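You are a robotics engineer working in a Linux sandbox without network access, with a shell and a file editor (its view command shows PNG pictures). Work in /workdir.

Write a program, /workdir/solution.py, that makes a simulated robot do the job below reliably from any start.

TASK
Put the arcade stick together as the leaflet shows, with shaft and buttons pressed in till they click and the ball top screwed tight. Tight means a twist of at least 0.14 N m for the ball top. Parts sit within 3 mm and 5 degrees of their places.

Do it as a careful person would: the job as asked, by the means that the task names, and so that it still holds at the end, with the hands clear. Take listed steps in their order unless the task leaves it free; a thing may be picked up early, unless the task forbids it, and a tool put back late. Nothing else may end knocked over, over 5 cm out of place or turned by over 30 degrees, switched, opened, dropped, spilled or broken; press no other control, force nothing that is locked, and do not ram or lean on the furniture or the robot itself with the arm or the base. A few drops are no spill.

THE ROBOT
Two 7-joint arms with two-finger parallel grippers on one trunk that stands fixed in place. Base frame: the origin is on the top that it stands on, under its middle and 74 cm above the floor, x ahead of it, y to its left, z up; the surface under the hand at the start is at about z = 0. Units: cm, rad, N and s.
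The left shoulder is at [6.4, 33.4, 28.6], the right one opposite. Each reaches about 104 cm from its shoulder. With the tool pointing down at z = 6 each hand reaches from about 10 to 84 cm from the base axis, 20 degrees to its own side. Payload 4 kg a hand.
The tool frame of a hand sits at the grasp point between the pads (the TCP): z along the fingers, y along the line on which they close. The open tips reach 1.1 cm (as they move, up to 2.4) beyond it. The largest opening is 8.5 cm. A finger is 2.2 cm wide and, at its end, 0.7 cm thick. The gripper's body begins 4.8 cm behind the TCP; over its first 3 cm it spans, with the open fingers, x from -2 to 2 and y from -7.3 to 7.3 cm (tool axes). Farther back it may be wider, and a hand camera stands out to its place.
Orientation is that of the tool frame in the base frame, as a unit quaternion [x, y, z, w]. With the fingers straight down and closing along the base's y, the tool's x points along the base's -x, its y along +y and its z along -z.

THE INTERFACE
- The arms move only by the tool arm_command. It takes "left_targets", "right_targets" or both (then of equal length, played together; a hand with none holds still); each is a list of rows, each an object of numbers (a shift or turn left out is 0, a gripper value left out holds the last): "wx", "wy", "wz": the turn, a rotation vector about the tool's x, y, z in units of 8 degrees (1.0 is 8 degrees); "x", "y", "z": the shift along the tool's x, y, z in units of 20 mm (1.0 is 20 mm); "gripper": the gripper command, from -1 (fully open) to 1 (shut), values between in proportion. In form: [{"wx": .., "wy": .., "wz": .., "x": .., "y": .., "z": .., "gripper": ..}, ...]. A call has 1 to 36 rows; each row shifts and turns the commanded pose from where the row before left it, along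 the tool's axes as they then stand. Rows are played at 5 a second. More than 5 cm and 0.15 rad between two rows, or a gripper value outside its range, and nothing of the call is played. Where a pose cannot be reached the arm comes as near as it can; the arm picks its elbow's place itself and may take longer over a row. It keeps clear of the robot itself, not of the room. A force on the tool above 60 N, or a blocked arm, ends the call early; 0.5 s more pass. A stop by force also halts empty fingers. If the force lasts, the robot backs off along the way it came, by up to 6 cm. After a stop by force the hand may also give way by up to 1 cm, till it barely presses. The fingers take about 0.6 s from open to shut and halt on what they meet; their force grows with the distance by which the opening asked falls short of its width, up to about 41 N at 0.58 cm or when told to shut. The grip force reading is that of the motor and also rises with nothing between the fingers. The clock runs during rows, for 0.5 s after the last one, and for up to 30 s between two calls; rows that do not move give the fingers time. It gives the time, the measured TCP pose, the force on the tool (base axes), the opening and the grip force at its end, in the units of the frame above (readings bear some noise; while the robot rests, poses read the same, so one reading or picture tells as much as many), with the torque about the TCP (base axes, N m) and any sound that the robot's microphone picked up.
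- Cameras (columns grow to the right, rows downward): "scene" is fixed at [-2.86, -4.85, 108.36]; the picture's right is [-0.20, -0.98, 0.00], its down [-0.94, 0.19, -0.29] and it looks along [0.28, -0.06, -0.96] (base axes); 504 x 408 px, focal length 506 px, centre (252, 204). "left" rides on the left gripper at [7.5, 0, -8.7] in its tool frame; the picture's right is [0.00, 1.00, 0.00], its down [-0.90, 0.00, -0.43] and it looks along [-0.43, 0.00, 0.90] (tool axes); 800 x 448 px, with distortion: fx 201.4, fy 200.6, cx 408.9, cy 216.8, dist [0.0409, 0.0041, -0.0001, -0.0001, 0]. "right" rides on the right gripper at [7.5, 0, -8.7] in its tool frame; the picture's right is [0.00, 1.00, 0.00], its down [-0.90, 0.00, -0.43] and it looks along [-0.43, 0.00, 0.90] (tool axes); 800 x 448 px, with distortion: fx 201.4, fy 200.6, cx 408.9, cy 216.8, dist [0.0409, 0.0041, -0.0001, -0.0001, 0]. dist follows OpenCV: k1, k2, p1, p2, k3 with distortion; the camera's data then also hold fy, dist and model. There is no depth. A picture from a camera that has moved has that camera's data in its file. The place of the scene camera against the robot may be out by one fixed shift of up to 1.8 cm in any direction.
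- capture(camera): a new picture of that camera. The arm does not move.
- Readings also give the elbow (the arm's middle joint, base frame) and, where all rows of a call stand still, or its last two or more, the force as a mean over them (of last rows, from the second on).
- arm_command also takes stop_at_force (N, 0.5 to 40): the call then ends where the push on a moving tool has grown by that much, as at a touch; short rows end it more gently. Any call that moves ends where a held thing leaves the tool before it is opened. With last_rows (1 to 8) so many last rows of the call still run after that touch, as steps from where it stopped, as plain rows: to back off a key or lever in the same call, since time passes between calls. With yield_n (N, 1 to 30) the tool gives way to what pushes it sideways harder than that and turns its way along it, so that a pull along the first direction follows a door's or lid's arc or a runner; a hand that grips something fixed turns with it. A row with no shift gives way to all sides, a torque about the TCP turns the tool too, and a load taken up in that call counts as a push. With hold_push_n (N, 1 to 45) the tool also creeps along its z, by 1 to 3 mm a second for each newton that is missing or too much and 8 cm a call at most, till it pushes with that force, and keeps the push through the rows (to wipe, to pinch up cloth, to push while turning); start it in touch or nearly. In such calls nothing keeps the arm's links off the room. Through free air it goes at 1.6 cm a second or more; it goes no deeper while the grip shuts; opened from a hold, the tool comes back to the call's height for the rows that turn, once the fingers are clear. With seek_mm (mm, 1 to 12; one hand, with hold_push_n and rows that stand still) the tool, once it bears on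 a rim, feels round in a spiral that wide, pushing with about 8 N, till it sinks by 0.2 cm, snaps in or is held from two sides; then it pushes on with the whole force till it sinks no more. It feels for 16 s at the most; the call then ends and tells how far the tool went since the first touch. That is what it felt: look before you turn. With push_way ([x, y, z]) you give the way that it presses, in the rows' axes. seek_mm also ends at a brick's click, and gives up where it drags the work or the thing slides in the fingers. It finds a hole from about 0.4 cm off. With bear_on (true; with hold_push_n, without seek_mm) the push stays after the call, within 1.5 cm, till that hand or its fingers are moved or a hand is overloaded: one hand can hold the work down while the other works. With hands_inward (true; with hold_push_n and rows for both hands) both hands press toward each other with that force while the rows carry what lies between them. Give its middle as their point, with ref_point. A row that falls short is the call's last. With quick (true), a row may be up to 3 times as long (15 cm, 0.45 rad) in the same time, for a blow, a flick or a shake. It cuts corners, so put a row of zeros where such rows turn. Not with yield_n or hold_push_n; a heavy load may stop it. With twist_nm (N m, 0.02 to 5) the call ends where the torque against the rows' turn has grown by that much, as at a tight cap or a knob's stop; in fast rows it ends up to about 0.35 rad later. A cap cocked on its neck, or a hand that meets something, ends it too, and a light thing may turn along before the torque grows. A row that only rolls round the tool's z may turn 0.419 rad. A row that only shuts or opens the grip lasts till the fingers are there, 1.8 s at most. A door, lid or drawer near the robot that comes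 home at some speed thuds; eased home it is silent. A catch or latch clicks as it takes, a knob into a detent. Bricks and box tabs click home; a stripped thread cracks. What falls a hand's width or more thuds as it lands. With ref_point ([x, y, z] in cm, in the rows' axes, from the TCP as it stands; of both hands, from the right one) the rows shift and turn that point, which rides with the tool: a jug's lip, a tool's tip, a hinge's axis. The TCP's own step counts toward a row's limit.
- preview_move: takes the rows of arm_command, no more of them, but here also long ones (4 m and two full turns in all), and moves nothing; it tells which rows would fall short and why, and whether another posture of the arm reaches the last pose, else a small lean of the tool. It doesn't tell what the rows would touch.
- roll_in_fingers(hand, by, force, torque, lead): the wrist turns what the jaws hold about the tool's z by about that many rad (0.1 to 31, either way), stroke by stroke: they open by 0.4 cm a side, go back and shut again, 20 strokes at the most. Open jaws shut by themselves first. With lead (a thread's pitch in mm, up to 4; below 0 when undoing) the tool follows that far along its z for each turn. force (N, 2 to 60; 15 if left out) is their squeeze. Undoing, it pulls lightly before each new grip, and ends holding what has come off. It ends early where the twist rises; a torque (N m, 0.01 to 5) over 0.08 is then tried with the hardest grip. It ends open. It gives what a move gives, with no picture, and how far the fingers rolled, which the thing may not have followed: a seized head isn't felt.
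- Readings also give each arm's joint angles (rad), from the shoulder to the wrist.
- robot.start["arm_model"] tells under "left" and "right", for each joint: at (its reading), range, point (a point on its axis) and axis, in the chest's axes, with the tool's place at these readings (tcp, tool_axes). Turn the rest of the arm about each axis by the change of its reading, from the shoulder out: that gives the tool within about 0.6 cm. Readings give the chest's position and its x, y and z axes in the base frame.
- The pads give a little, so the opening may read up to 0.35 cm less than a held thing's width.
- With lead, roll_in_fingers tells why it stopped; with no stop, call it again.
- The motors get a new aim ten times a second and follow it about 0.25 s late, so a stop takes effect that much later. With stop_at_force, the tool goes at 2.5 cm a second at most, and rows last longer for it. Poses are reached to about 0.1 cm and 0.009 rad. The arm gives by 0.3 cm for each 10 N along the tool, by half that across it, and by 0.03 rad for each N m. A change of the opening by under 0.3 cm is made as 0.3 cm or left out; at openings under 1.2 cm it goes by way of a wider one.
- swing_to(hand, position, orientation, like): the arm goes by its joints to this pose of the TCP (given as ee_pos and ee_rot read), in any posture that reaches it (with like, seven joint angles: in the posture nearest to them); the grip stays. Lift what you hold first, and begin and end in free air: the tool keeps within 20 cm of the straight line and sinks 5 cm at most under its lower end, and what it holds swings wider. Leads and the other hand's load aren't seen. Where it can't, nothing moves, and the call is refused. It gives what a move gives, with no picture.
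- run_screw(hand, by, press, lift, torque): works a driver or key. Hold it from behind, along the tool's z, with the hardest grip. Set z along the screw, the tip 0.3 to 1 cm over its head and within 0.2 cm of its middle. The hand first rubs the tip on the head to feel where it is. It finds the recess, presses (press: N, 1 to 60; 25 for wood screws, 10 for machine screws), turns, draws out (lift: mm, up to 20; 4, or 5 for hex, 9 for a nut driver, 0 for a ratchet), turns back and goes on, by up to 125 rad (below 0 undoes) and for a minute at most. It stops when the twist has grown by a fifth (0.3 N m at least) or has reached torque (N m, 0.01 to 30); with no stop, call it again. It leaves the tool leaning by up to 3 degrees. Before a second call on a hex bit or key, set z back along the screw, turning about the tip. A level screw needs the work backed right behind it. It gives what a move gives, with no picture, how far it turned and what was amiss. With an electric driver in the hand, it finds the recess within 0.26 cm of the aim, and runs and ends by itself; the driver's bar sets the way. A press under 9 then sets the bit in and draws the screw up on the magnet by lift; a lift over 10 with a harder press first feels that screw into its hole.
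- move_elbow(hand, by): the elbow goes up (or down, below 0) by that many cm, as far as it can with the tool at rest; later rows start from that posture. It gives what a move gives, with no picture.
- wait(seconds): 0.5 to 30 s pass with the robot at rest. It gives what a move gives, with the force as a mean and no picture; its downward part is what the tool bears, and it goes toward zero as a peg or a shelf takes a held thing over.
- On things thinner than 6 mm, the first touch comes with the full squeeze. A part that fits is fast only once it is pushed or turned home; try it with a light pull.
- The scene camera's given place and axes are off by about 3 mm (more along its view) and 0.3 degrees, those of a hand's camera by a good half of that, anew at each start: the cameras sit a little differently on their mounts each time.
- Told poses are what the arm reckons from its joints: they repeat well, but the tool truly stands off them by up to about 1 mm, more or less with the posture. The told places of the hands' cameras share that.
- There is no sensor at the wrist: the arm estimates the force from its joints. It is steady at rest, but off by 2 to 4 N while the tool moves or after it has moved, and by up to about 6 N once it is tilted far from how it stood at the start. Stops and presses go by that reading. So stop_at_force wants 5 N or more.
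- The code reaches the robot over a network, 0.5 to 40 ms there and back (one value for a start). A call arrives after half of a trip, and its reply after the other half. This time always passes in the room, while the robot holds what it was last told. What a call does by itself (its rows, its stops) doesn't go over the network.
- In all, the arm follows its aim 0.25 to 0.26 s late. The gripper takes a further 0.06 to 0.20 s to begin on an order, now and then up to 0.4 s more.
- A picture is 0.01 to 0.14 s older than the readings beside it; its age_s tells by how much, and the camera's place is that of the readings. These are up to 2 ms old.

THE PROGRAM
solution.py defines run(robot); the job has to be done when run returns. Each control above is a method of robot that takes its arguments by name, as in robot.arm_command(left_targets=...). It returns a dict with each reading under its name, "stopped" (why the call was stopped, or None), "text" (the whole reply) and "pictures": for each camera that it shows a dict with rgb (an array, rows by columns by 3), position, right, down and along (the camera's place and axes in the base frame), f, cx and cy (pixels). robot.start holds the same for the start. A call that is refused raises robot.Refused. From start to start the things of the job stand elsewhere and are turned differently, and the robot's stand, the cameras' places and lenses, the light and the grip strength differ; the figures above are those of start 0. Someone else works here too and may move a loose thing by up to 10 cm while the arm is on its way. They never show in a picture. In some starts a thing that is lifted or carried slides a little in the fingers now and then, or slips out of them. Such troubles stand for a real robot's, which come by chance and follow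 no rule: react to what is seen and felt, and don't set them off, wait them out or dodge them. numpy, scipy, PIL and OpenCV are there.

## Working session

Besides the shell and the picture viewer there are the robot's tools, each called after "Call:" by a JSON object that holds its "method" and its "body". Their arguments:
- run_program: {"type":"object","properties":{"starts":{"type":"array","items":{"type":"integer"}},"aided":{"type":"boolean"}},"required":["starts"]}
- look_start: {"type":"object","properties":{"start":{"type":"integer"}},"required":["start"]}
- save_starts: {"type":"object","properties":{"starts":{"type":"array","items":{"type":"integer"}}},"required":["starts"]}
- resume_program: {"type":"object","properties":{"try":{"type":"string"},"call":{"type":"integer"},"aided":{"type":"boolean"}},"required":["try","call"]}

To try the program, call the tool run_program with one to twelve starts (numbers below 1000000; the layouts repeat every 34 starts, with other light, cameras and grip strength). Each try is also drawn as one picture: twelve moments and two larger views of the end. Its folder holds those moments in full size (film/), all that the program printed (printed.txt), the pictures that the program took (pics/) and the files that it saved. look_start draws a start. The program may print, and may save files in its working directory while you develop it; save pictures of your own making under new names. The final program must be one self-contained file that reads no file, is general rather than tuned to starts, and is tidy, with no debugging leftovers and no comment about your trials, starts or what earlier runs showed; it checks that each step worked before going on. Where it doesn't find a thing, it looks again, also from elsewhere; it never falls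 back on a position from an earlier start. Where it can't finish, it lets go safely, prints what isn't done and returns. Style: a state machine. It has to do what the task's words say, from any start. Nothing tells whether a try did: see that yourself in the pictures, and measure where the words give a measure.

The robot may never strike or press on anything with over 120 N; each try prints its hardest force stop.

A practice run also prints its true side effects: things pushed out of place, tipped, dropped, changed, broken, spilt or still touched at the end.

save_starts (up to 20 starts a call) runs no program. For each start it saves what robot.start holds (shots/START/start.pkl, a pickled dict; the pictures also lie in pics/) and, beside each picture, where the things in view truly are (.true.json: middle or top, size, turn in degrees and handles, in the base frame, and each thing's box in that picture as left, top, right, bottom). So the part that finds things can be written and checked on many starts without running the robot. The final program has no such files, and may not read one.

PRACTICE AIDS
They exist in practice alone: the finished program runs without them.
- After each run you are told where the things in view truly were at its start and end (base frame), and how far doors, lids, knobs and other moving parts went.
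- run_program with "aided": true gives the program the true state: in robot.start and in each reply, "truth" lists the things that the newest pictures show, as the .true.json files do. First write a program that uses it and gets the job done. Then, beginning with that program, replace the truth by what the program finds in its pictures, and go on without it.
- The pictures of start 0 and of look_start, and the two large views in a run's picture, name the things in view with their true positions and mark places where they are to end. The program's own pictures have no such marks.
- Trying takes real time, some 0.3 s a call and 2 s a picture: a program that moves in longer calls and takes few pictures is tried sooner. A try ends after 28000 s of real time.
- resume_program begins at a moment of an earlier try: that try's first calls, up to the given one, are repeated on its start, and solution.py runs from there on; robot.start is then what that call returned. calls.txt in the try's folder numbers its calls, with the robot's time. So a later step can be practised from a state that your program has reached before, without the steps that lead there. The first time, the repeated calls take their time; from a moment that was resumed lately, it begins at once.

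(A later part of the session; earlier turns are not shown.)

```bash
cd /workdir && ls -la . src dev runs && wc -l src/*
```

```text
.:
total 10704
drwxr-xr-x  8 agent agent    4096 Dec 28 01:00 .
drwxr-xr-x 22 root  root     4096 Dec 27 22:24 ..
-rw-r--r--  1 agent agent     388 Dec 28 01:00 build.py
drwxr-xr-x  2 agent agent    4096 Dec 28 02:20 dev
-rw-r--r--  1 agent agent   95485 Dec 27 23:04 lay.png
-rw-r--r--  1 agent agent  195966 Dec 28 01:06 m.png
-rw-r--r--  1 agent agent 3517065 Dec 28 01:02 m0.png
-rw-r--r--  1 agent agent 3644338 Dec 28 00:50 m1.png
-rw-r--r--  1 agent agent 3369245 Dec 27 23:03 m2.png
drwxr-xr-x  2 agent agent    4096 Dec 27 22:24 pics
drwxr-xr-x 30 agent agent    4096 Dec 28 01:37 runs
drwxr-xr-x 36 agent agent    4096 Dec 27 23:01 shots
-rw-r--r--  1 agent agent   83900 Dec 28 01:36 solution.py
drwxr-xr-x  2 agent agent    4096 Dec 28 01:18 src
drwxr-xr-x  3 agent agent    4096 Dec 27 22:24 start0
-rw-r--r--  1 agent agent     225 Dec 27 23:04 truth.py

dev:
total 5340
drwxr-xr-x 2 agent agent    4096 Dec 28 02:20 .
drwxr-xr-x 8 agent agent    4096 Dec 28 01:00 ..
-rw-r--r-- 1 agent agent    3463 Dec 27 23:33 calib.py
-rw-r--r-- 1 agent agent     812 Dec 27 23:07 cam.py
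-rw-r--r-- 1 agent agent 5280128 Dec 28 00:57 case.npy
-rw-r--r-- 1 agent agent     947 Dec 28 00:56 crop.py
-rw-r--r-- 1 agent agent    1792 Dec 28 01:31 exp1.py
-rw-r--r-- 1 agent agent    1574 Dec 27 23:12 kin.py
-rwxr-xr-x 1 agent agent     290 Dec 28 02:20 lg.sh
-rw-r--r-- 1 agent agent    2363 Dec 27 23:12 lib0.py
-rw-r--r-- 1 agent agent    3266 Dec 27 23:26 lib1.py
-rw-r--r-- 1 agent agent     740 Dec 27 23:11 mont.py
-rw-r--r-- 1 agent agent     293 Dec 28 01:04 mount0.pkl
-rw-r--r-- 1 agent agent    2081 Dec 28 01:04 off.py
-rw-r--r-- 1 agent agent   77218 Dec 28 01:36 prog.py
-rw-r--r-- 1 agent agent    2285 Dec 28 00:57 rectcase.py
-rw-r--r-- 1 agent agent    1545 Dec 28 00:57 rectleaf.py
-rw-r--r-- 1 agent agent     700 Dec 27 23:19 side.py
-rw-r--r-- 1 agent agent     827 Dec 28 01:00 t1.py
-rw-r--r-- 1 agent agent     792 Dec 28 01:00 t2.py
-rw-r--r-- 1 agent agent    2294 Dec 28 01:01 t3.py
-rw-r--r-- 1 agent agent    1470 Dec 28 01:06 t4.py
-rw-r--r-- 1 agent agent    1074 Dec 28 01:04 t5.py
-rw-r--r-- 1 agent agent    2009 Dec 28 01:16 t6.py
-rw-r--r-- 1 agent agent     600 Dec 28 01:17 t7.py
-rw-r--r-- 1 agent agent     101 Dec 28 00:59 truthlib.py
-rw-r--r-- 1 agent agent    6680 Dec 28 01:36 wrap.py

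runs:
total 120
drwxr-xr-x 30 agent agent 4096 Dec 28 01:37 .
drwxr-xr-x  8 agent agent 4096 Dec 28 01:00 ..
drwxr-xr-x  3 agent agent 4096 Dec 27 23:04 003_start2
drwxr-xr-x  4 agent agent 4096 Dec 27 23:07 004_start0
drwxr-xr-x  4 agent agent 4096 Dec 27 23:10 005_start0
drwxr-xr-x  4 agent agent 4096 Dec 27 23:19 006_start0
drwxr-xr-x  4 agent agent 4096 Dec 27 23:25 007_start0
drwxr-xr-x  4 agent agent 4096 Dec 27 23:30 008_start0
drwxr-xr-x  4 agent agent 4096 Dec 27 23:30 008_start13
drwxr-xr-x  4 agent agent 4096 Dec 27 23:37 009_start0
drwxr-xr-x  4 agent agent 4096 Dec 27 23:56 010_start0
drwxr-xr-x  4 agent agent 4096 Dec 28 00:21 011_start0
drwxr-xr-x  4 agent agent 4096 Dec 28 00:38 012_start0
drwxr-xr-x  4 agent agent 4096 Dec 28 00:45 013_start0
drwxr-xr-x  4 agent agent 4096 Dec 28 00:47 014_start1
drwxr-xr-x  4 agent agent 4096 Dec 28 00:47 014_start13
drwxr-xr-x  4 agent agent 4096 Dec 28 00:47 014_start14
drwxr-xr-x  4 agent agent 4096 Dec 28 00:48 014_start17
drwxr-xr-x  4 agent agent 4096 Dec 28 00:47 014_start19
drwxr-xr-x  4 agent agent 4096 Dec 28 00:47 014_start2
drwxr-xr-x  4 agent agent 4096 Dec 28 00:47 014_start22
drwxr-xr-x  4 agent agent 4096 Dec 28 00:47 014_start23
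drwxr-xr-x  4 agent agent 4096 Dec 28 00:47 014_start24
drwxr-xr-x  4 agent agent 4096 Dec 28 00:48 014_start31
drwxr-xr-x  4 agent agent 4096 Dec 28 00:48 014_start4
drwxr-xr-x  4 agent agent 4096 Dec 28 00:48 014_start7
drwxr-xr-x  4 agent agent 4096 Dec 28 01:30 015_start0
drwxr-xr-x  4 agent agent 4096 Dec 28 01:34 016_start0
drwxr-xr-x  4 agent agent 4096 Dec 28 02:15 017_start0
drwxr-xr-x  4 agent agent 4096 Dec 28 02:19 017_start1

src:
total 100
drwxr-xr-x 2 agent agent  4096 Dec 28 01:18 .
drwxr-xr-x 8 agent agent  4096 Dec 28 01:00 ..
-rw-r--r-- 1 agent agent  3028 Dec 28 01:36 10_head.py
-rw-r--r-- 1 agent agent  6082 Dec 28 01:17 20_job.py
-rw-r--r-- 1 agent agent  4616 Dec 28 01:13 30_view.py
-rw-r--r-- 1 agent agent  8115 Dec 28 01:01 40_fixed.py
-rw-r--r-- 1 agent agent 11922 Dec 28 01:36 50_parts.py
-rw-r--r-- 1 agent agent 10563 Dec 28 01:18 60_scene.py
-rw-r--r-- 1 agent agent  8291 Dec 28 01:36 70_plan.py
-rw-r--r-- 1 agent agent  6234 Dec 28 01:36 80_arm.py
-rw-r--r-- 1 agent agent 18367 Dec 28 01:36 90_machine.py
  100 src/10_head.py
  132 src/20_job.py
   95 src/30_view.py
  176 src/40_fixed.py
  228 src/50_parts.py
  200 src/60_scene.py
  160 src/70_plan.py
  143 src/80_arm.py
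  406 src/90_machine.py
 1640 total
```

```bash
cd /workdir && cat src/10_head.py src/20_job.py src/30_view.py
```

```text
"""Puts the arcade stick together as its leaflet shows.

The file runs from what is known to what is done: the job and its parts, the
hand cameras, finding things in pictures, planning grips and paths, driving an
arm, and last the state machine. Units are cm, rad and N, in the base frame.
"""
from collections import Counter, namedtuple
from dataclasses import dataclass, replace
from enum import Enum, auto

import cv2
import numpy as np
from scipy.optimize import least_squares
from scipy.spatial.transform import Rotation

# ------------------------------------------------------------------ geometry

UP = np.array([0.0, 0.0, 1.0])
Pose = namedtuple("Pose", "p R")


def unit(v):
    return v / np.maximum(np.linalg.norm(v, axis=-1, keepdims=True), 1e-9)


def wrap(angle):
    return (angle + np.pi) % (2 * np.pi) - np.pi


def angle_between(a, b):
    return np.arccos(np.clip(np.sum(a * b, -1), -1, 1))


def turn(vector):
    return Rotation.from_rotvec(vector).as_matrix()


def turn_between(a, b):
    return Rotation.from_matrix(a.R.T @ b.R).magnitude()


def axes_about(z, toward=(0.3, 0.5, 0.8)):
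    """Right-handed axes with this z, and x as near to a direction as can be."""
    y = unit(np.cross(z, np.asarray(toward) + 1e-6))
    return np.c_[np.cross(y, z), y, z]


def tool_axes(yaw, pitch=0.0):
    """Fingers down and closing level; a positive pitch raises the camera."""
    c, s, cp, sp = np.broadcast_arrays(np.cos(yaw), np.sin(yaw), np.cos(pitch), np.sin(pitch))
    return np.stack([-c * cp, -s, -c * sp, -s * cp, c, -s * sp, sp, 0 * c, -cp], -1).reshape(*c.shape, 3, 3)


def yaw_pitch(R):
    return np.arctan2(-R[..., 0, 1], R[..., 1, 1]), np.arctan2(R[..., 2, 0], -R[..., 2, 2])


def raised(pose, height):
    return Pose(pose.p + height * UP, pose.R)


def carried(points, pose):
    """Where points of the tool frame are at a pose, or at each of a row of poses."""
    return points @ np.swapaxes(pose.R, -1, -2) + pose.p[..., None, :]


def grid(*axes):
    """All combinations of the given coordinates, one point to a row."""
    return np.stack(np.meshgrid(*axes, indexing="ij"), -1).reshape(-1, len(axes)).astype(float)


def span(low, high, step):
    return np.linspace(low, high, int(np.ceil(abs(high - low) / step - 1e-9)) + 1)


def block(xs, ys, zs, step=1.5):
    """Points that fill a box."""
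    return grid(span(*xs, step), span(*ys, step), span(*zs, step))


def circle(radius, count):
    a = np.arange(count) * 2 * np.pi / count
    return radius * np.c_[np.cos(a), np.sin(a), np.zeros(count)]


class Frame(namedtuple("Frame", "x y yaw")):
    """Where a flat-standing thing is: its own x runs right, its y to the back."""

    @property
    def R(self):
        c, s = np.cos(self.yaw), np.sin(self.yaw)
        return np.array([[c, -s, 0], [s, c, 0], [0, 0, 1]])

    def world(self, points):
        return np.asarray(points, float) @ self.R.T + (self.x, self.y, 0)

    def local(self, points):
        return (np.asarray(points, float) - (self.x, self.y, 0)) @ self.R


# ----------------------------------------------------- the job and its parts


@dataclass(frozen=True, eq=False, repr=False)
class Shape:
    """A round part, measured from the middle of its foot along its axis."""
    name: str
    profile: tuple      # outline from foot to top, as (radius, height)
    bore: float         # radius of the hole right through it
    grip: float         # height at which the pads take it
    width: float        # its width there
    bite: float         # how far the tips reach past that height
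    floor: float        # the tips stay above this height of the part
    slant: float        # most degrees between fingers and axis while fitting

    @property
    def height(self):
        return self.profile[-1][1]

    @property
    def radius(self):
        return max(r for r, _ in self.profile)


LARGE = Shape("large button", ((1.25, 0), (1.44, .3), (1.44, 2.05), (1.68, 2.05), (1.52, 2.35),
                               (1.2, 2.35), (1.2, 2.7), (0.9, 2.8)),
              0, 2.2, 3.4, 0.6, 0, 16)
SMALL = Shape("small button", ((0.95, 0), (1.14, .3), (1.14, 2.05), (1.38, 2.05), (1.22, 2.35),
                               (0.92, 2.35), (0.92, 2.7), (0.65, 2.8)),
              0, 2.2, 2.8, 0.6, 0, 16)
SHAFT = Shape("shaft", ((.33, 0), (.45, .2), (.45, 6.2), (.3, 6.2), (.3, 6.9)),
              0, 5.3, 0.9, 1.1, 0, 36)
SLEEVE = Shape("sleeve", ((.7, 0), (.7, 3.8)), 0.5, 3.0, 1.4, 0.9, 0, 16)
COLLAR = Shape("dust collar", ((1.88, 0), (1.88, .15), (1.1, .3), (1.1, 1.1)),
               0.8, 0.9, 2.1, 0.45, 0.3, 16)
BALL = Shape("ball top", tuple((1.75 * np.sin(a), 1.65 - 1.75 * np.cos(a))
                               for a in np.linspace(0.34, np.pi, 12)),
             0, 1.65, 3.5, 0.8, 0, 1)
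SHAPES_OF_COLOUR = {"red": (LARGE, BALL), "yellow": (LARGE,), "green": (LARGE,), "blue": (LARGE,),
                    "white": (SMALL, SHAFT), "black": (SMALL, SLEEVE, COLLAR, SHAFT), None: (SHAFT,)}

PANEL = 5.8                 # height of the case's panel
LEVER = (-9.2, -1.2)        # the shaft's socket on the panel

# The leaflet's steps in their order: what goes where, and how high its foot ends.
Step = namedtuple("Step", "shape colour place foot")
STEPS = (
    Step(SMALL, "white", (6.8, 6.8), 3.8), Step(SMALL, "black", (10.8, 6.8), 3.8),
    Step(LARGE, "red", (-1.2, -0.8), 3.8), Step(LARGE, "yellow", (2.9, 0.6), 3.8),
    Step(LARGE, "green", (7.0, 0.6), 3.8), Step(LARGE, "blue", (11.1, -0.1), 3.8),
    Step(LARGE, "green", (-1.2, -5.0), 3.8), Step(LARGE, "blue", (2.9, -3.6), 3.8),
    Step(LARGE, "red", (7.0, -3.6), 3.8), Step(LARGE, "yellow", (11.1, -4.3), 3.8),
    Step(SHAFT, None, LEVER, 3.65), Step(SLEEVE, "black", LEVER, PANEL),
    Step(COLLAR, "black", LEVER, PANEL), Step(BALL, "red", LEVER, 9.7))
HOLES = {step: 1.5 if step.shape is LARGE else 1.2 for step in STEPS if step.place != LEVER}

# The leaflet leans back on its stand. Its drawings, as (darkness, corners on the sheet).
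LEAFLET_LEAN = np.radians(30)
LEAFLET_TOP = 26.5
LEAFLET_INK = (
    (1.0, ((4.9, 1.6), (15.1, 1.6), (15.1, 8.4), (4.9, 8.4))),
    (1.0, ((-15.4, 4.2), (-7.2, 1.7), (-5, 6.7), (-13.3, 9.2))),
    (1.0, ((-19.4, 21.3), (-12.6, 19.3), (-11, 23.3), (-17.7, 25.2))),
    (0.5, ((0.8, 21.3), (7.4, 19.3), (9.1, 23.3), (2.5, 25.2))),
    (0.5, ((10.8, 21.3), (17.4, 19.3), (19.1, 23.3), (12.5, 25.2))),
    (0.4, ((-10, 19), (-3, 19), (-2.2, 22), (-10, 24.2))),
    (0.4, ((-17.5, 10), (-10, 10), (-10, 14), (-15.5, 15.4))),
    (0.4, ((-8.4, 10), (0, 10), (0, 14.5), (-5.6, 16))),
    (0.4, ((1.3, 10), (10, 10), (10, 15), (4.4, 16.6))),
    (0.4, ((12, 10), (20, 10), (20, 13.5), (14.3, 15))))

# The wooden board that holds the shaft, with its holder and pegs as (x, y, radius, top).
BOARD = (8.4, 5.45, 1.0)
HOLDER = (-5.6, 2.75, 0.95, 2.6)
PEGS = ((0.0, 2.75, 0.4, 2.1), (5.6, 2.0, 0.3, 1.7))


@dataclass(eq=False)
class Part:
    """A loose part. Until it has been seen from close by, its shape is a guess."""
    shape: Shape
    colour: str
    foot: np.ndarray
    axis: np.ndarray
    score: float = 0.0
    sure: bool = False

    @property
    def middle(self):
        return self.foot + self.axis * self.shape.height / 2

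    def rings(self):
        """Circles of points round the part, from its foot to its top."""
        return [self.foot + circle(r, 12) @ axes_about(self.axis).T + z * self.axis for r, z in self.shape.profile]

    def in_tool(self, pose):
        return replace(self, foot=(self.foot - pose.p) @ pose.R, axis=self.axis @ pose.R)

    def in_base(self, pose):
        return replace(self, foot=pose.p + pose.R @ self.foot, axis=pose.R @ self.axis)


def tip_reach(gap):
    """How far the fingertips reach past the TCP at an opening."""
    return 1.1 + 5.7 * (np.sqrt(1 - (gap / 11.4 - 0.105) ** 2) - 0.766)


def finger_blocks(gap):
    """The pads, and the links behind them, as convex sets of points in the tool frame."""
    tip, half = tip_reach(gap), gap / 2
    pad = np.r_[block((-1.1, 1.1), (half, half + 0.8), (tip - 1, tip), 1.1),
                block((-1.1, 1.1), (half, half + 1.2), (tip - 3.8, tip - 2.4), 1.3)]
    link = np.r_[block((-1.4, 1.4), (half, half + 3), (tip - 5.3, tip - 4.3)),
                 block((-2, 2), (1.2, max(6.4, half + 3.1)), (-7.8, -5.4))]
    return [pad, pad * (1, -1, 1)], [link, link * (1, -1, 1)]


PALM = np.r_[block((-2, 2), (-3, 3), (-7, -5.4)), block((-3.8, 3.8), (-3.8, 3.8), (-10.5, -7), 1.9)]
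HAND_BODY = np.r_[PALM, block((-5.6, 6.5), (-2, 2), (-12.2, -8.3), 2),
                  block((6.5, 10), (-1.5, 1.5), (-12, -8), 1.8),
                  block((3.5, 8.3), (-4.5, 4.5), (-17, -14), 2.3),
                  np.concatenate([circle(4.2, 12) + z * UP for z in span(-31, -9, 2.5)])]

# The robot's own fixtures on the table.
ARM_BASES = ((6.0, 33.0), (6.0, -33.0))
ARM_BASE_RADIUS = 4.8
MAST_FOOT = np.r_[circle(5.3, 16), circle(5.3, 16) + 4.6 * UP]
MAST_BRACKET = block((-12, 6), (-3.1, 3.1), (0, 11.2), 3)
MAST_AXIS = (0.65, -0.15)   # its x at z = 0, and how it leans
MAST_POLE = block((-9, 1.2), (-2.1, 2.1), (11, 45), 2)


# ------------------------------------------------------------------ pictures


class View:
    """One picture of a hand camera, and where that camera was."""

    def __init__(self, picture, tool, gap, mount, blinds=()):
        self.image = cv2.GaussianBlur(np.asarray(picture["rgb"], np.float32), (0, 0), 0.7)
        self.level = cv2.GaussianBlur(self.image.mean(2), (0, 0), 4) + 25
        self.focal = np.array([picture["f"], picture.get("fy", picture["f"])])
        self.centre = np.array([picture["cx"], picture["cy"]])
        self.dist = np.array(picture.get("dist", np.zeros(5)), float)
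        self.told = Pose(np.array(picture["position"], float),
                         np.array([picture[k] for k in ("right", "down", "along")], float).T)
        self.tool = tool
        self.remount(mount)
        pads, links = finger_blocks(gap)
        hand = [carried(points, tool) for points in pads + links + [PALM]]
        self.clear = ~self.mask(hand + list(blinds), 2)
        self.clear[[0, 1, -2, -1]] = self.clear[:, [0, 1, -2, -1]] = False

    def remount(self, mount):
        """Correct the told place of the camera by a small shift and turn."""
        self.eye = self.told.p + self.told.R @ mount[:3]
        self.axes = self.told.R @ turn(mount[3:])

    def project(self, points):
        q = (points - self.eye) @ self.axes
        xy = q[..., :2] / np.maximum(q[..., 2:], 1e-3)
        r2 = np.minimum((xy * xy).sum(-1, keepdims=True), 9)
        return xy * (1 + r2 * (self.dist[0] + r2 * self.dist[1])) * self.focal + self.centre

    def ray(self, pixel):
        bent = xy = (np.asarray(pixel, float) - self.centre) / self.focal
        for _ in range(12):
            r2 = (xy * xy).sum(-1, keepdims=True)
            xy = bent / (1 + r2 * (self.dist[0] + r2 * self.dist[1]))
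        return unit(xy @ self.axes[:, :2].T + self.axes[:, 2])

    def on_level(self, pixel, z):
        ray = self.ray(pixel)
        return self.eye + ray * (z - self.eye[2]) / np.minimum(ray[..., 2:], -1e-3)

    def scale(self, points):
        """Pixels to the cm at these points."""
        return self.focal[0] / np.maximum((points - self.eye) @ self.axes[:, 2], 1e-3)

    @staticmethod
    def sample(layer, pixels):
        """Values of a picture at pixels given as rows x columns x 2; 0 outside it."""
        where = np.clip(pixels, -1e4, 1e4).astype(np.float32)
        return cv2.remap(layer, where[..., 0], where[..., 1], cv2.INTER_LINEAR)

    def shows(self, pixels, clear=None):
        clear = self.clear if clear is None else clear
        i = np.clip(np.rint(pixels), 0, np.array(clear.shape[::-1]) - 1).astype(int)
        return clear[i[..., 1], i[..., 0]]

    def mask(self, solids, grow):
        """The pixels that convex solids cover."""
        covered = np.zeros(self.image.shape[:2], np.uint8)
        for points in solids:
            q = (points - self.eye) @ self.axes
            ahead = points[q[:, 2] > 0.2 * np.linalg.norm(q, axis=1)]
            if len(ahead) > 2:
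                cv2.fillConvexPoly(covered, cv2.convexHull(self.project(ahead).astype(np.int32)), 1)
        return cv2.dilate(covered, np.ones((2 * grow + 1, 2 * grow + 1), np.uint8)) > 0

    def normals(self, points, tangents):
        """Pixels of points on an edge, and the edge's normals in the picture."""
        pixels = self.project(points)
        along = unit(self.project(points + 0.01 * tangents) - pixels)
        return pixels, along[..., ::-1] * (1, -1)

    def edges(self, pixels, normals, reach, brightening=False):
        """Seek the nearest clear edge along each normal: its offset, and whether there is one."""
        t = np.arange(-reach - 1.5, reach + 1.6, 0.5)
        where = pixels[:, None] + t[:, None] * normals[:, None]
        values = self.sample(self.image, where)
        if brightening:
            dark = values.min(2)
            slope = dark[:, 2:] - dark[:, :-2]
        else:
            slope = np.sqrt(((values[:, 2:] - values[:, :-2]) ** 2).mean(2))
        slope /= self.sample(self.level, pixels[:, None]) + 1e-3
        before, here, after = slope[:, :-2], slope[:, 1:-1], slope[:, 2:]
        t = t[2:-2]
        peak = (here >= before) & (here > after) & (here > 0.022) & self.shows(where[:, 2:-2])
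        best = np.argmax(peak * np.sqrt(np.abs(here)) * np.exp(-0.5 * (t / reach) ** 2), 1)
        row = np.arange(len(pixels))
        a, b, c = before[row, best], here[row, best], after[row, best]
        offset = t[best] + 0.25 * np.clip((a - c) / np.minimum(a - 2 * b + c, -1e-6), -1, 1)
        return offset, peak[row, best] & self.shows(pixels)
```

```bash
cd /workdir && cat src/40_fixed.py src/50_parts.py
```

```text
# -------------------------------------------- finding case, leaflet and board

PLAN_ORIGIN = np.array([-25.0, -80.0])      # corner of the top-down maps
PLAN_SIZE = np.array([115.0, 160.0])


def plan_points(per_cm, z):
    """Base-frame points of a top-down map whose columns run along x and rows along y."""
    xs, ys = (PLAN_ORIGIN[k] + np.arange(PLAN_SIZE[k] * per_cm) / per_cm for k in (0, 1))
    return np.dstack(np.meshgrid(xs, ys) + (np.full((len(ys), len(xs)), z),))


def best_match(plan, pattern, radius, per_cm, yaws):
    """Where a pattern, given as a function of its own x and y, fits a top-down map best."""
    steps = np.arange(-radius * per_cm, radius * per_cm + 1) / per_cm
    x, y = np.meshgrid(steps, steps)
    best = (-np.inf, None)
    for yaw in yaws:
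        c, s = np.cos(yaw), np.sin(yaw)
        fit = cv2.filter2D(plan, -1, pattern(c * x + s * y, c * y - s * x).astype(np.float32),
                           borderType=cv2.BORDER_CONSTANT)
        _, top, _, at = cv2.minMaxLoc(fit)
        if top > best[0]:
            best = (top, Frame(*(PLAN_ORIGIN + np.array(at) / per_cm), yaw))
    return best


def contrast(inner, outer):
    return inner / inner.sum() - outer / outer.sum()


def panel_pattern(x, y):
    marks = (np.abs(y - 5.6) < 0.5) & (np.abs(x + 5.5) < 8.3)
    for step, radius in HOLES.items():
        marks |= np.hypot(x - step.place[0], y - step.place[1]) < radius
    return contrast((np.abs(x) < 14.2) & (np.abs(y) < 9.2) & ~marks, marks)


def panel_edges(fitted):
    """Points on the panel's sharp edges; each has the bright side to the right of its tangent."""
    rings = [(step.place, radius) for step, radius in HOLES.items() if step not in fitted]
    if not any(step.shape is COLLAR for step in fitted):
        rings.append((LEVER, 1.2))
    spokes = circle(1, 24)
    points = [np.array([*place, PANEL]) + radius * spokes for place, radius in rings]
    bright = [spokes] * len(rings)
    along, across, stripe = span(-14, 14, 0.7), span(-9, 9, 0.7), span(-13.4, 2.2, 0.7)
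    for xs, ys, side in ((along, [9.62], (0, -1)), (along, [-9.62], (0, 1)),
                         ([14.62], across, (-1, 0)), ([-14.62], across, (1, 0)),
                         (stripe, [6.0], (0, 1)), (stripe, [5.2], (0, -1))):
        points.append(grid(xs, ys, [PANEL]))
        bright.append(np.tile((*side, 0), (len(points[-1]), 1)))
    return np.concatenate(points), np.cross(np.concatenate(bright), UP)


def fit_case(views, case, fitted, reaches, mount=None, blinds=()):
    """Lay the panel's edges onto the pictures. With a mount, refine that camera's mount too.

    Gives the case, the mount and the share of the edges in view that were met.
    """
    points, tangents = panel_edges(fitted)
    clears = [view.clear & ~view.mask(blinds, 2) for view in views]
    x = np.r_[case, [] if mount is None else mount]
    spread = np.r_[0.2, 0.2, 0.2, 0.004, 0.004, 0.004]

    def errors(x):
        out = []
        for view, (chosen, pixels, normals) in zip(views, seen):
            if mount is not None:
                view.remount(x[3:])
            out.append(((view.project(Frame(*x[:3]).world(points[chosen])) - pixels) * normals).sum(1))
        return np.concatenate(out)

    def cost(x):
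        prior = (x[:3] - case) / (1, 1, 0.1)
        return np.r_[errors(x) / 0.4, prior, [] if mount is None else x[3:] / spread]

    for reach in reaches:
        seen, expected, frame = [], 0, Frame(*x[:3])
        for view, clear in zip(views, clears):
            world = frame.world(points)
            pixels, normals = view.normals(world, tangents @ frame.R.T)
            steep = unit(view.eye - world)[:, 2] > 0.35
            inside = np.flatnonzero(view.shows(pixels, clear) & steep)
            if len(inside):
                pixels, normals = pixels[inside], normals[inside]
                offset, found = view.edges(pixels, normals, reach, brightening=True)
                seen.append((inside[found], (pixels + offset[:, None] * normals)[found], normals[found]))
            else:
                seen.append((inside, pixels[:0], normals[:0]))
            expected += len(inside)
        if sum(len(s[0]) for s in seen) < 25:
            return case, mount, 0.0
        x = least_squares(cost, x, loss="cauchy", x_scale="jac", max_nfev=12).x
    met = np.count_nonzero(np.abs(errors(x)) < 1.0) / expected
    return Frame(*x[:3]), None if mount is None else x[3:], met


def find_case(views, fitted):
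    """Seek the panel's pattern of holes in each picture till its edges bear a find out."""
    points = plan_points(2, PANEL)
    finds = []
    for view in views:
        pixels = view.project(points)
        shown = view.shows(pixels).astype(np.float32)
        plan = np.log(view.sample(view.image, pixels).min(2) + 25)
        around = cv2.blur(plan * shown, (25, 25)) / (cv2.blur(shown, (25, 25)) + 1e-3)
        plan = np.clip(plan - around, -0.5, 0.25) * shown
        finds.append((*best_match(plan, panel_pattern, 18, 2, np.radians(np.arange(0, 360, 5))), view))
        if finds[-1][0] > 0.42:
            break
    for _, case, view in sorted(finds, key=lambda find: -find[0]):
        case, _, met = fit_case([view], case, fitted, (4, 3, 2))
        if met > 0.6:
            return case
    return None


def leaflet_face(u, w):
    return np.c_[u, w * np.sin(LEAFLET_LEAN), w * np.cos(LEAFLET_LEAN)]


def find_leaflet(views, case):
    """Seek the leaflet's drawings behind the case. Its frame is at the foot of its face."""
    spots = grid(span(-20, 20, 1.6), span(1, 26, 1.4))
    ink = np.zeros(len(spots))
    for darkness, corners in LEAFLET_INK:
        shape = np.array(corners, np.float32)
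        ink[[cv2.pointPolygonTest(shape, tuple(s), False) > 0 for s in spots]] = darkness
    face = leaflet_face(*spots.T)
    layers = [np.log(cv2.GaussianBlur(view.image[..., 0], (0, 0), 2) + 25) for view in views]

    def agreement(frames):
        world = np.array([frame.world(face) for frame in frames])
        both = inks = greys = count = 0
        for view, layer in zip(views, layers):
            pixels = view.project(world)
            shown = view.shows(pixels)
            n = shown.sum(1, keepdims=True) + 1e-6
            a, b = shown * ink, shown * -view.sample(layer, pixels)
            a, b = (shown * (v - v.sum(1, keepdims=True) / n) for v in (a, b))
            both, inks, greys = both + (a * b).sum(1), inks + (a * a).sum(1), greys + (b * b).sum(1)
            count = count + n[:, 0]
        return both / np.sqrt(inks * greys + 1e-6) * np.minimum(count / 300, 1)

    frames = [Frame(*case.world((u, v, 0))[:2], case.yaw + a)
              for u, v, a in grid(span(-20, 20, 2), span(10, 30, 1.7), span(-0.3, 0.3, 0.15))]
    for step in (1.0, 0.5, 0.25, 0.1):
        best = frames[np.argmax(agreement(frames))]
        frames = [Frame(*(best + step * d * (1, 1, 0.06))) for d in grid(*[range(-2, 3)] * 3)]
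    return best if agreement([best])[0] > 0.6 else None


def board_pattern(x, y):
    inside = (np.abs(x) < BOARD[0]) & (np.abs(y) < BOARD[1])
    return contrast(inside, (np.abs(x) < BOARD[0] + 2) & (np.abs(y) < BOARD[1] + 2) & ~inside)


def find_board(views, clears):
    """Seek the board, a patch redder than the table. Which way round it lies is left open."""
    points = plan_points(3, BOARD[2])
    total, count = np.zeros(points.shape[:2], np.float32), np.zeros(points.shape[:2], np.float32)
    for view, clear in zip(views, clears):
        pixels = view.project(points)
        tint = np.log(view.sample(view.image, pixels) + 8) @ (1, -0.5, -0.5)
        shown = view.shows(pixels, clear) & (unit(view.eye - points)[..., 2] > 0.6)
        if shown.any():
            tint -= np.median(tint[shown])
            total += shown * np.clip(tint, 0, 0.2) * (tint < 0.7)
            count += shown
    plan = total / np.maximum(count, 1)
    _, board = best_match(plan, board_pattern, 13, 3, np.radians(np.arange(0, 180, 10)))
    score, board = best_match(plan, board_pattern, 13, 3, board.yaw + np.radians(np.arange(-6, 7, 1.5)))
    return board if score > 0.1 else None


# ------------------------------------------------------------- finding parts

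Spot = namedtuple("Spot", "colour middle area weight")


def tints(rgb):
    """Red over green, green over blue, and brightness, all as logarithms."""
    return np.log(rgb + 8.0) @ np.array([[1, 0, 1 / 3], [-1, 1, 1 / 3], [0, -1, 1 / 3]], np.float32)


def colour_masks(rg, gb, light):
    """Which colour the tints stand for, when taken against the ground a part stands on."""
    masks = {"red": (rg > 0.45) & (gb < 0.5), "green": (rg < -0.35) & (gb > 0.05),
             "blue": (rg < -0.2) & (gb < -0.42), "yellow": (gb > 0.45) & (np.abs(rg) < 0.22) & (light > -1)}
    plain = (np.abs(rg) < 0.33) & (gb > -0.42) & (gb < 0.35)
    masks["black"] = plain & (light < -0.5)
    masks["white"] = plain & (light > 0.07) & (gb < -0.07)
    return masks


def find_spots(view, clear, ground, level=0.0):
    """Patches of a part's colour and size that lie on the ground, whose tint is given."""
    width = int(9 * view.focal[0] / (view.eye[2] - level)) | 1
    tint = tints(view.image)
    like_ground = ((np.abs(tint[..., 0] - ground[0] - 0.06) < 0.17) & (np.abs(tint[..., 1] - ground[1] - 0.08) < 0.24)
                   & (tint[..., 2] > ground[2] - 1.0) & clear)
    grey = np.where(like_ground, tint[..., 2], ground[2])
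    around = cv2.medianBlur(np.uint8(grey * 44), min(width, 99)) / 44 + 0.01
    spots = []
    for colour, mask in colour_masks(tint[..., 0] - ground[0], tint[..., 1] - ground[1], tint[..., 2] - around).items():
        mask = cv2.morphologyEx(np.uint8(mask & clear), cv2.MORPH_OPEN, np.ones((2, 2), np.uint8))
        mask = cv2.morphologyEx(mask, cv2.MORPH_CLOSE, np.ones((3, 3), np.uint8))
        for contour in cv2.findContours(mask, cv2.RETR_EXTERNAL, cv2.CHAIN_APPROX_NONE)[0]:
            if len(contour) < 10:
                continue
            rim = view.on_level(cv2.convexHull(contour)[:, 0], level + 1.6)
            middle = (rim.min(0) + rim.max(0)) / 2
            steep = unit(view.eye - middle)[2]
            area = cv2.contourArea(rim[:, :2].astype(np.float32)) * steep
            length = 2 * np.linalg.norm(rim - middle, axis=1).max()
            if steep < 0.55 or not 0.9 < area < 17 or length > 8.5:
                continue
            ring = view.project(middle + circle(length / 2 + 1.0, 32))
            shown = view.shows(ring, clear)
            if shown.sum() >= 8 and view.shows(ring, like_ground).sum() > 0.7 * shown.sum():
                spots.append(Spot(colour, middle, area, steep ** 2 * shown.mean()))
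    return spots


def outline(shape, foot, axis, eye):
    """The edges of a part that an eye sees: points, tangents, and weights (1 on the silhouette)."""
    if shape is BALL:
        centre = foot + axis * shape.grip
        share = shape.radius / np.linalg.norm(eye - centre)
        spokes = circle(1, 48) @ axes_about(unit(eye - centre)).T
        points = centre + (eye - centre) * share ** 2 + spokes * shape.radius * np.sqrt(1 - share ** 2)
        return points, np.cross(unit(eye - centre), spokes), np.ones(48)
    axes = axes_about(axis, eye - foot)
    eye = (eye - foot) @ axes
    rings = list(shape.profile) + [(shape.bore, z) for z in (0, shape.height) if shape.bore]
    spokes = [circle(1, int(8 + 20 * r)) for r, _ in rings]
    points = [r * s + z * UP for (r, z), s in zip(rings, spokes)]
    tangents = [np.cross(UP, s) for s in spokes]
    for (r0, z0), (r1, z1) in zip(shape.profile, shape.profile[1:]):
        facing = r0 / max(eye[0], 1e-6)
        if z1 - z0 > 0.5 and facing < 1:
            for side in (-1, 1):
                heights = span(z0 + 0.15, z1 - 0.15, 0.2)
                points.append(grid([r0 * facing], [side * r0 * np.sqrt(1 - facing ** 2)], heights))
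                tangents.append(np.tile(UP, (len(heights), 1)))
    sight = axes_about(unit(eye - shape.height / 2 * UP))

    def flat(p):
        q = (eye - p) @ sight
        return (q[:, :2] / q[:, 2:] * np.linalg.norm(eye) * 20 + 100).astype(np.int32).clip(0, 199)

    body = np.zeros((200, 200), np.uint8)
    for low, high in zip(points, points[1:len(shape.profile)]):
        cv2.fillConvexPoly(body, cv2.convexHull(flat(np.r_[low, high])), 1)
    points, tangents = np.concatenate(points), np.concatenate(tangents)
    at = flat(points)
    inner = cv2.erode(body, np.ones((3, 3), np.uint8))[at[:, 1], at[:, 0]] > 0
    way = points[:, None] + np.geomspace(0.1, 4, 22)[:, None] * unit(eye - points)[:, None]
    radii, heights = np.array(shape.profile).T
    off_axis = np.hypot(way[..., 0], way[..., 1])
    hidden = ((off_axis < np.interp(way[..., 2], heights, radii, 0, 0) - 0.01) & (off_axis > shape.bore)).any(1)
    return foot + points[~hidden] @ axes.T, tangents[~hidden] @ axes.T, np.where(inner, 0.15, 1)[~hidden]


class EdgeMaps:
    """How near each pixel of a window is to a thin edge, for eight directions of edge."""

    def __init__(self, view, middle, radius):
        size = np.array(view.image.shape[1::-1])
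        centre, half = view.project(middle), min(radius * 1.3 * view.scale(middle), 160)
        self.low = np.clip(centre - half, 0, size - 8).astype(int)
        high = np.clip(centre + half, self.low + 8, size).astype(int)
        window = np.s_[self.low[1]:high[1], self.low[0]:high[0]]
        image = cv2.GaussianBlur(view.image[window], (0, 0), 0.7)
        gx, gy = (cv2.Sobel(image, -1, *order) / 8 for order in ((1, 0), (0, 1)))
        xx, xy, yy = (gx * gx).mean(2), (gx * gy).mean(2), (gy * gy).mean(2)
        heading = 0.5 * np.arctan2(2 * xy, xx - yy)
        slope = np.sqrt(xx + yy)
        pixels = np.dstack(np.meshgrid(*map(np.arange, slope.shape[::-1])))
        step = np.dstack([np.cos(heading), np.sin(heading)])
        ridge = slope >= np.maximum(view.sample(slope, pixels + step), view.sample(slope, pixels - step))
        strength = (slope / view.level[window]) ** 2
        thin = ridge * strength / (strength + 0.025 ** 2)
        self.maps = np.array([np.minimum(3.2 * cv2.GaussianBlur(
            np.float32(thin * np.cos(heading - k * np.pi / 8) ** 12), (0, 0), 1.3), 1) for k in range(8)])
        self.clear = view.clear[window]
        self.view = view

    def scores(self, shape, feet, axis):
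        """How well the part's outline meets edges, for each of several places of its foot."""
        view, foot = self.view, feet.mean(0)
        points, tangents, weights = outline(shape, foot, axis, view.eye)
        pixels, normals = view.normals(points, tangents)
        heading = np.rint(np.arctan2(normals[:, 1], normals[:, 0]) * 8 / np.pi).astype(int) % 8
        half = axis * shape.height / 2
        size = view.scale(feet + half) / view.scale(foot + half)
        at = view.project(feet + half)[:, None] + size[:, None, None] * (pixels - view.project(foot + half))
        at = np.rint(at - self.low).astype(int)
        x, y = at[..., 0].clip(0, self.clear.shape[1] - 1), at[..., 1].clip(0, self.clear.shape[0] - 1)
        shown = self.clear[y, x] & (x == at[..., 0]) & (y == at[..., 1])
        return (np.where(shown, self.maps[heading, y, x], 0.4) @ weights) / weights.sum()


def refine(views, part, axes, spread, reaches=(2.5, 1.5, 1.5)):
    """Lay a part's outline onto pictures, shifting and turning it along some axes within a spread."""
    shape, pivot = part.shape, part.foot + part.axis * part.shape.grip
    x = np.zeros(6)

    def moved(points, x):
        return (points - pivot) @ turn(axes @ x[3:]).T + pivot + axes @ x[:3]

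    def errors(x):
        return np.concatenate([((view.project(moved(points, x)) - pixels) * normals).sum(1)
                               for view, (points, pixels, normals) in zip(views, seen)])

    for reach in reaches:
        foot, axis = moved(part.foot, x), turn(axes @ x[3:]) @ part.axis
        seen, weights, totals = [], [], []
        for view in views:
            points, tangents, weight = outline(shape, foot, axis, view.eye)
            pixels, normals = view.normals(points, tangents)
            offset, found = view.edges(pixels, normals, reach)
            at_start = (points - pivot - axes @ x[:3]) @ turn(axes @ x[3:]) + pivot
            seen.append((at_start[found], (pixels + offset[:, None] * normals)[found], normals[found]))
            weights.append(weight[found])
            totals.append(max(weight @ view.shows(pixels), 0.4 * weight.sum()))
        weight = np.concatenate(weights)
        for _ in range(3):
            error = errors(x)
            slopes = np.array([errors(x + d) - error for d in np.eye(6) * 1e-3]).T / 1e-3
            trust = weight / (1 + (error / 0.6) ** 2)
            x -= np.linalg.solve(slopes.T * trust @ slopes + np.diag(spread ** -2.0),
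                                 slopes.T * trust @ error + x / spread ** 2)
    met = np.split(weight * np.exp(-(errors(x) / 1.0) ** 2), np.cumsum([len(w) for w in weights])[:-1])
    shares = [m.sum() / total for m, total in zip(met, totals)]
    return Part(shape, part.colour, moved(part.foot, x), turn(axes @ x[3:]) @ part.axis,
                (np.mean(shares) + min(shares)) / 2)


def sag(shape, axis):
    """How far a part with this axis reaches below the middle of its foot."""
    return max(r * np.hypot(axis[0], axis[1]) - z * axis[2] for r, z in shape.profile)


def resting_axes(shape):
    """The ways in which a part can lie, when it doesn't stand."""
    def tilted(degrees, count):
        return list(circle(np.sin(np.radians(degrees)), count) + np.cos(np.radians(degrees)) * UP)

    if shape is BALL:
        return []
    if shape is COLLAR:
        return tilted(25, 12) + tilted(45, 12) + tilted(145, 12) + [-UP]
    if shape is SLEEVE:
        return tilted(90, 30)[:15]
    if shape is SHAFT:
        return tilted(90, 48)
    return tilted(83, 18) + [-UP]


def search(view, near, colour, shape, axes, level, reach):
    """The best place near a point for each of these axes of a part that rests on a level."""
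    maps = EdgeMaps(view, near, reach + max(shape.height / 2, shape.radius) + 1.5)
    steps = span(-reach, reach, 1.2 / view.scale(near))
    finds = []
    for axis in axes:
        lift = level + sag(shape, axis) + axis[2] * shape.height / 2
        middle = view.on_level(view.project(near), lift)
        feet = middle - axis * shape.height / 2 + grid(steps, steps, [0])
        scores = maps.scores(shape, feet, axis)
        finds.append(Part(shape, colour, feet[np.argmax(scores)], axis, scores.max()))
    return finds


STANDING = np.array([1, 1, 1e-3, 1e-4, 1e-4, 1e-4])
LYING = np.array([1, 1, 0.7, 0.3, 0.3, 0.3])


def identify(views, near, colour, levels, reach=1.2, thorough=True):
    """What the thing of this colour near a point is, and how it rests on one of the levels."""
    view, finds = views[-1], []
    for shape in SHAPES_OF_COLOUR[colour]:
        for level in levels if shape is not SHAFT or colour is None else ():
            find = search(view, near, colour, shape, [UP], level, reach)[0]
            finds.append(refine(views, find, np.eye(3), STANDING))
    best = max(finds, key=lambda find: find.score)
    if best.score > 0.5 or not thorough or colour is None:
        return best
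    finds = [find for shape in SHAPES_OF_COLOUR[colour]
             for find in search(view, near, colour, shape, resting_axes(shape), min(levels), reach)]
    finds = [refine(views, find, np.eye(3), LYING, (3, 2.5, 1.5, 1.5))
             for find in sorted(finds, key=lambda find: -find.score)[:5]]
    finds = [find for find in finds if find.axis[2] < 0.97 and find.score > best.score + 0.1]
    return max(finds, key=lambda find: find.score, default=best)


def find_load(view, load):
    """How a held part sits in the fingers, given how it sat before; both in the tool frame."""
    part = refine([view], load.in_base(view.tool), view.tool.R, np.array([0.3, 0.15, 0.08, 0.005, 0.02, 1e-4]),
                  (5, 3, 2, 1.5))
    return part.in_tool(view.tool)
```

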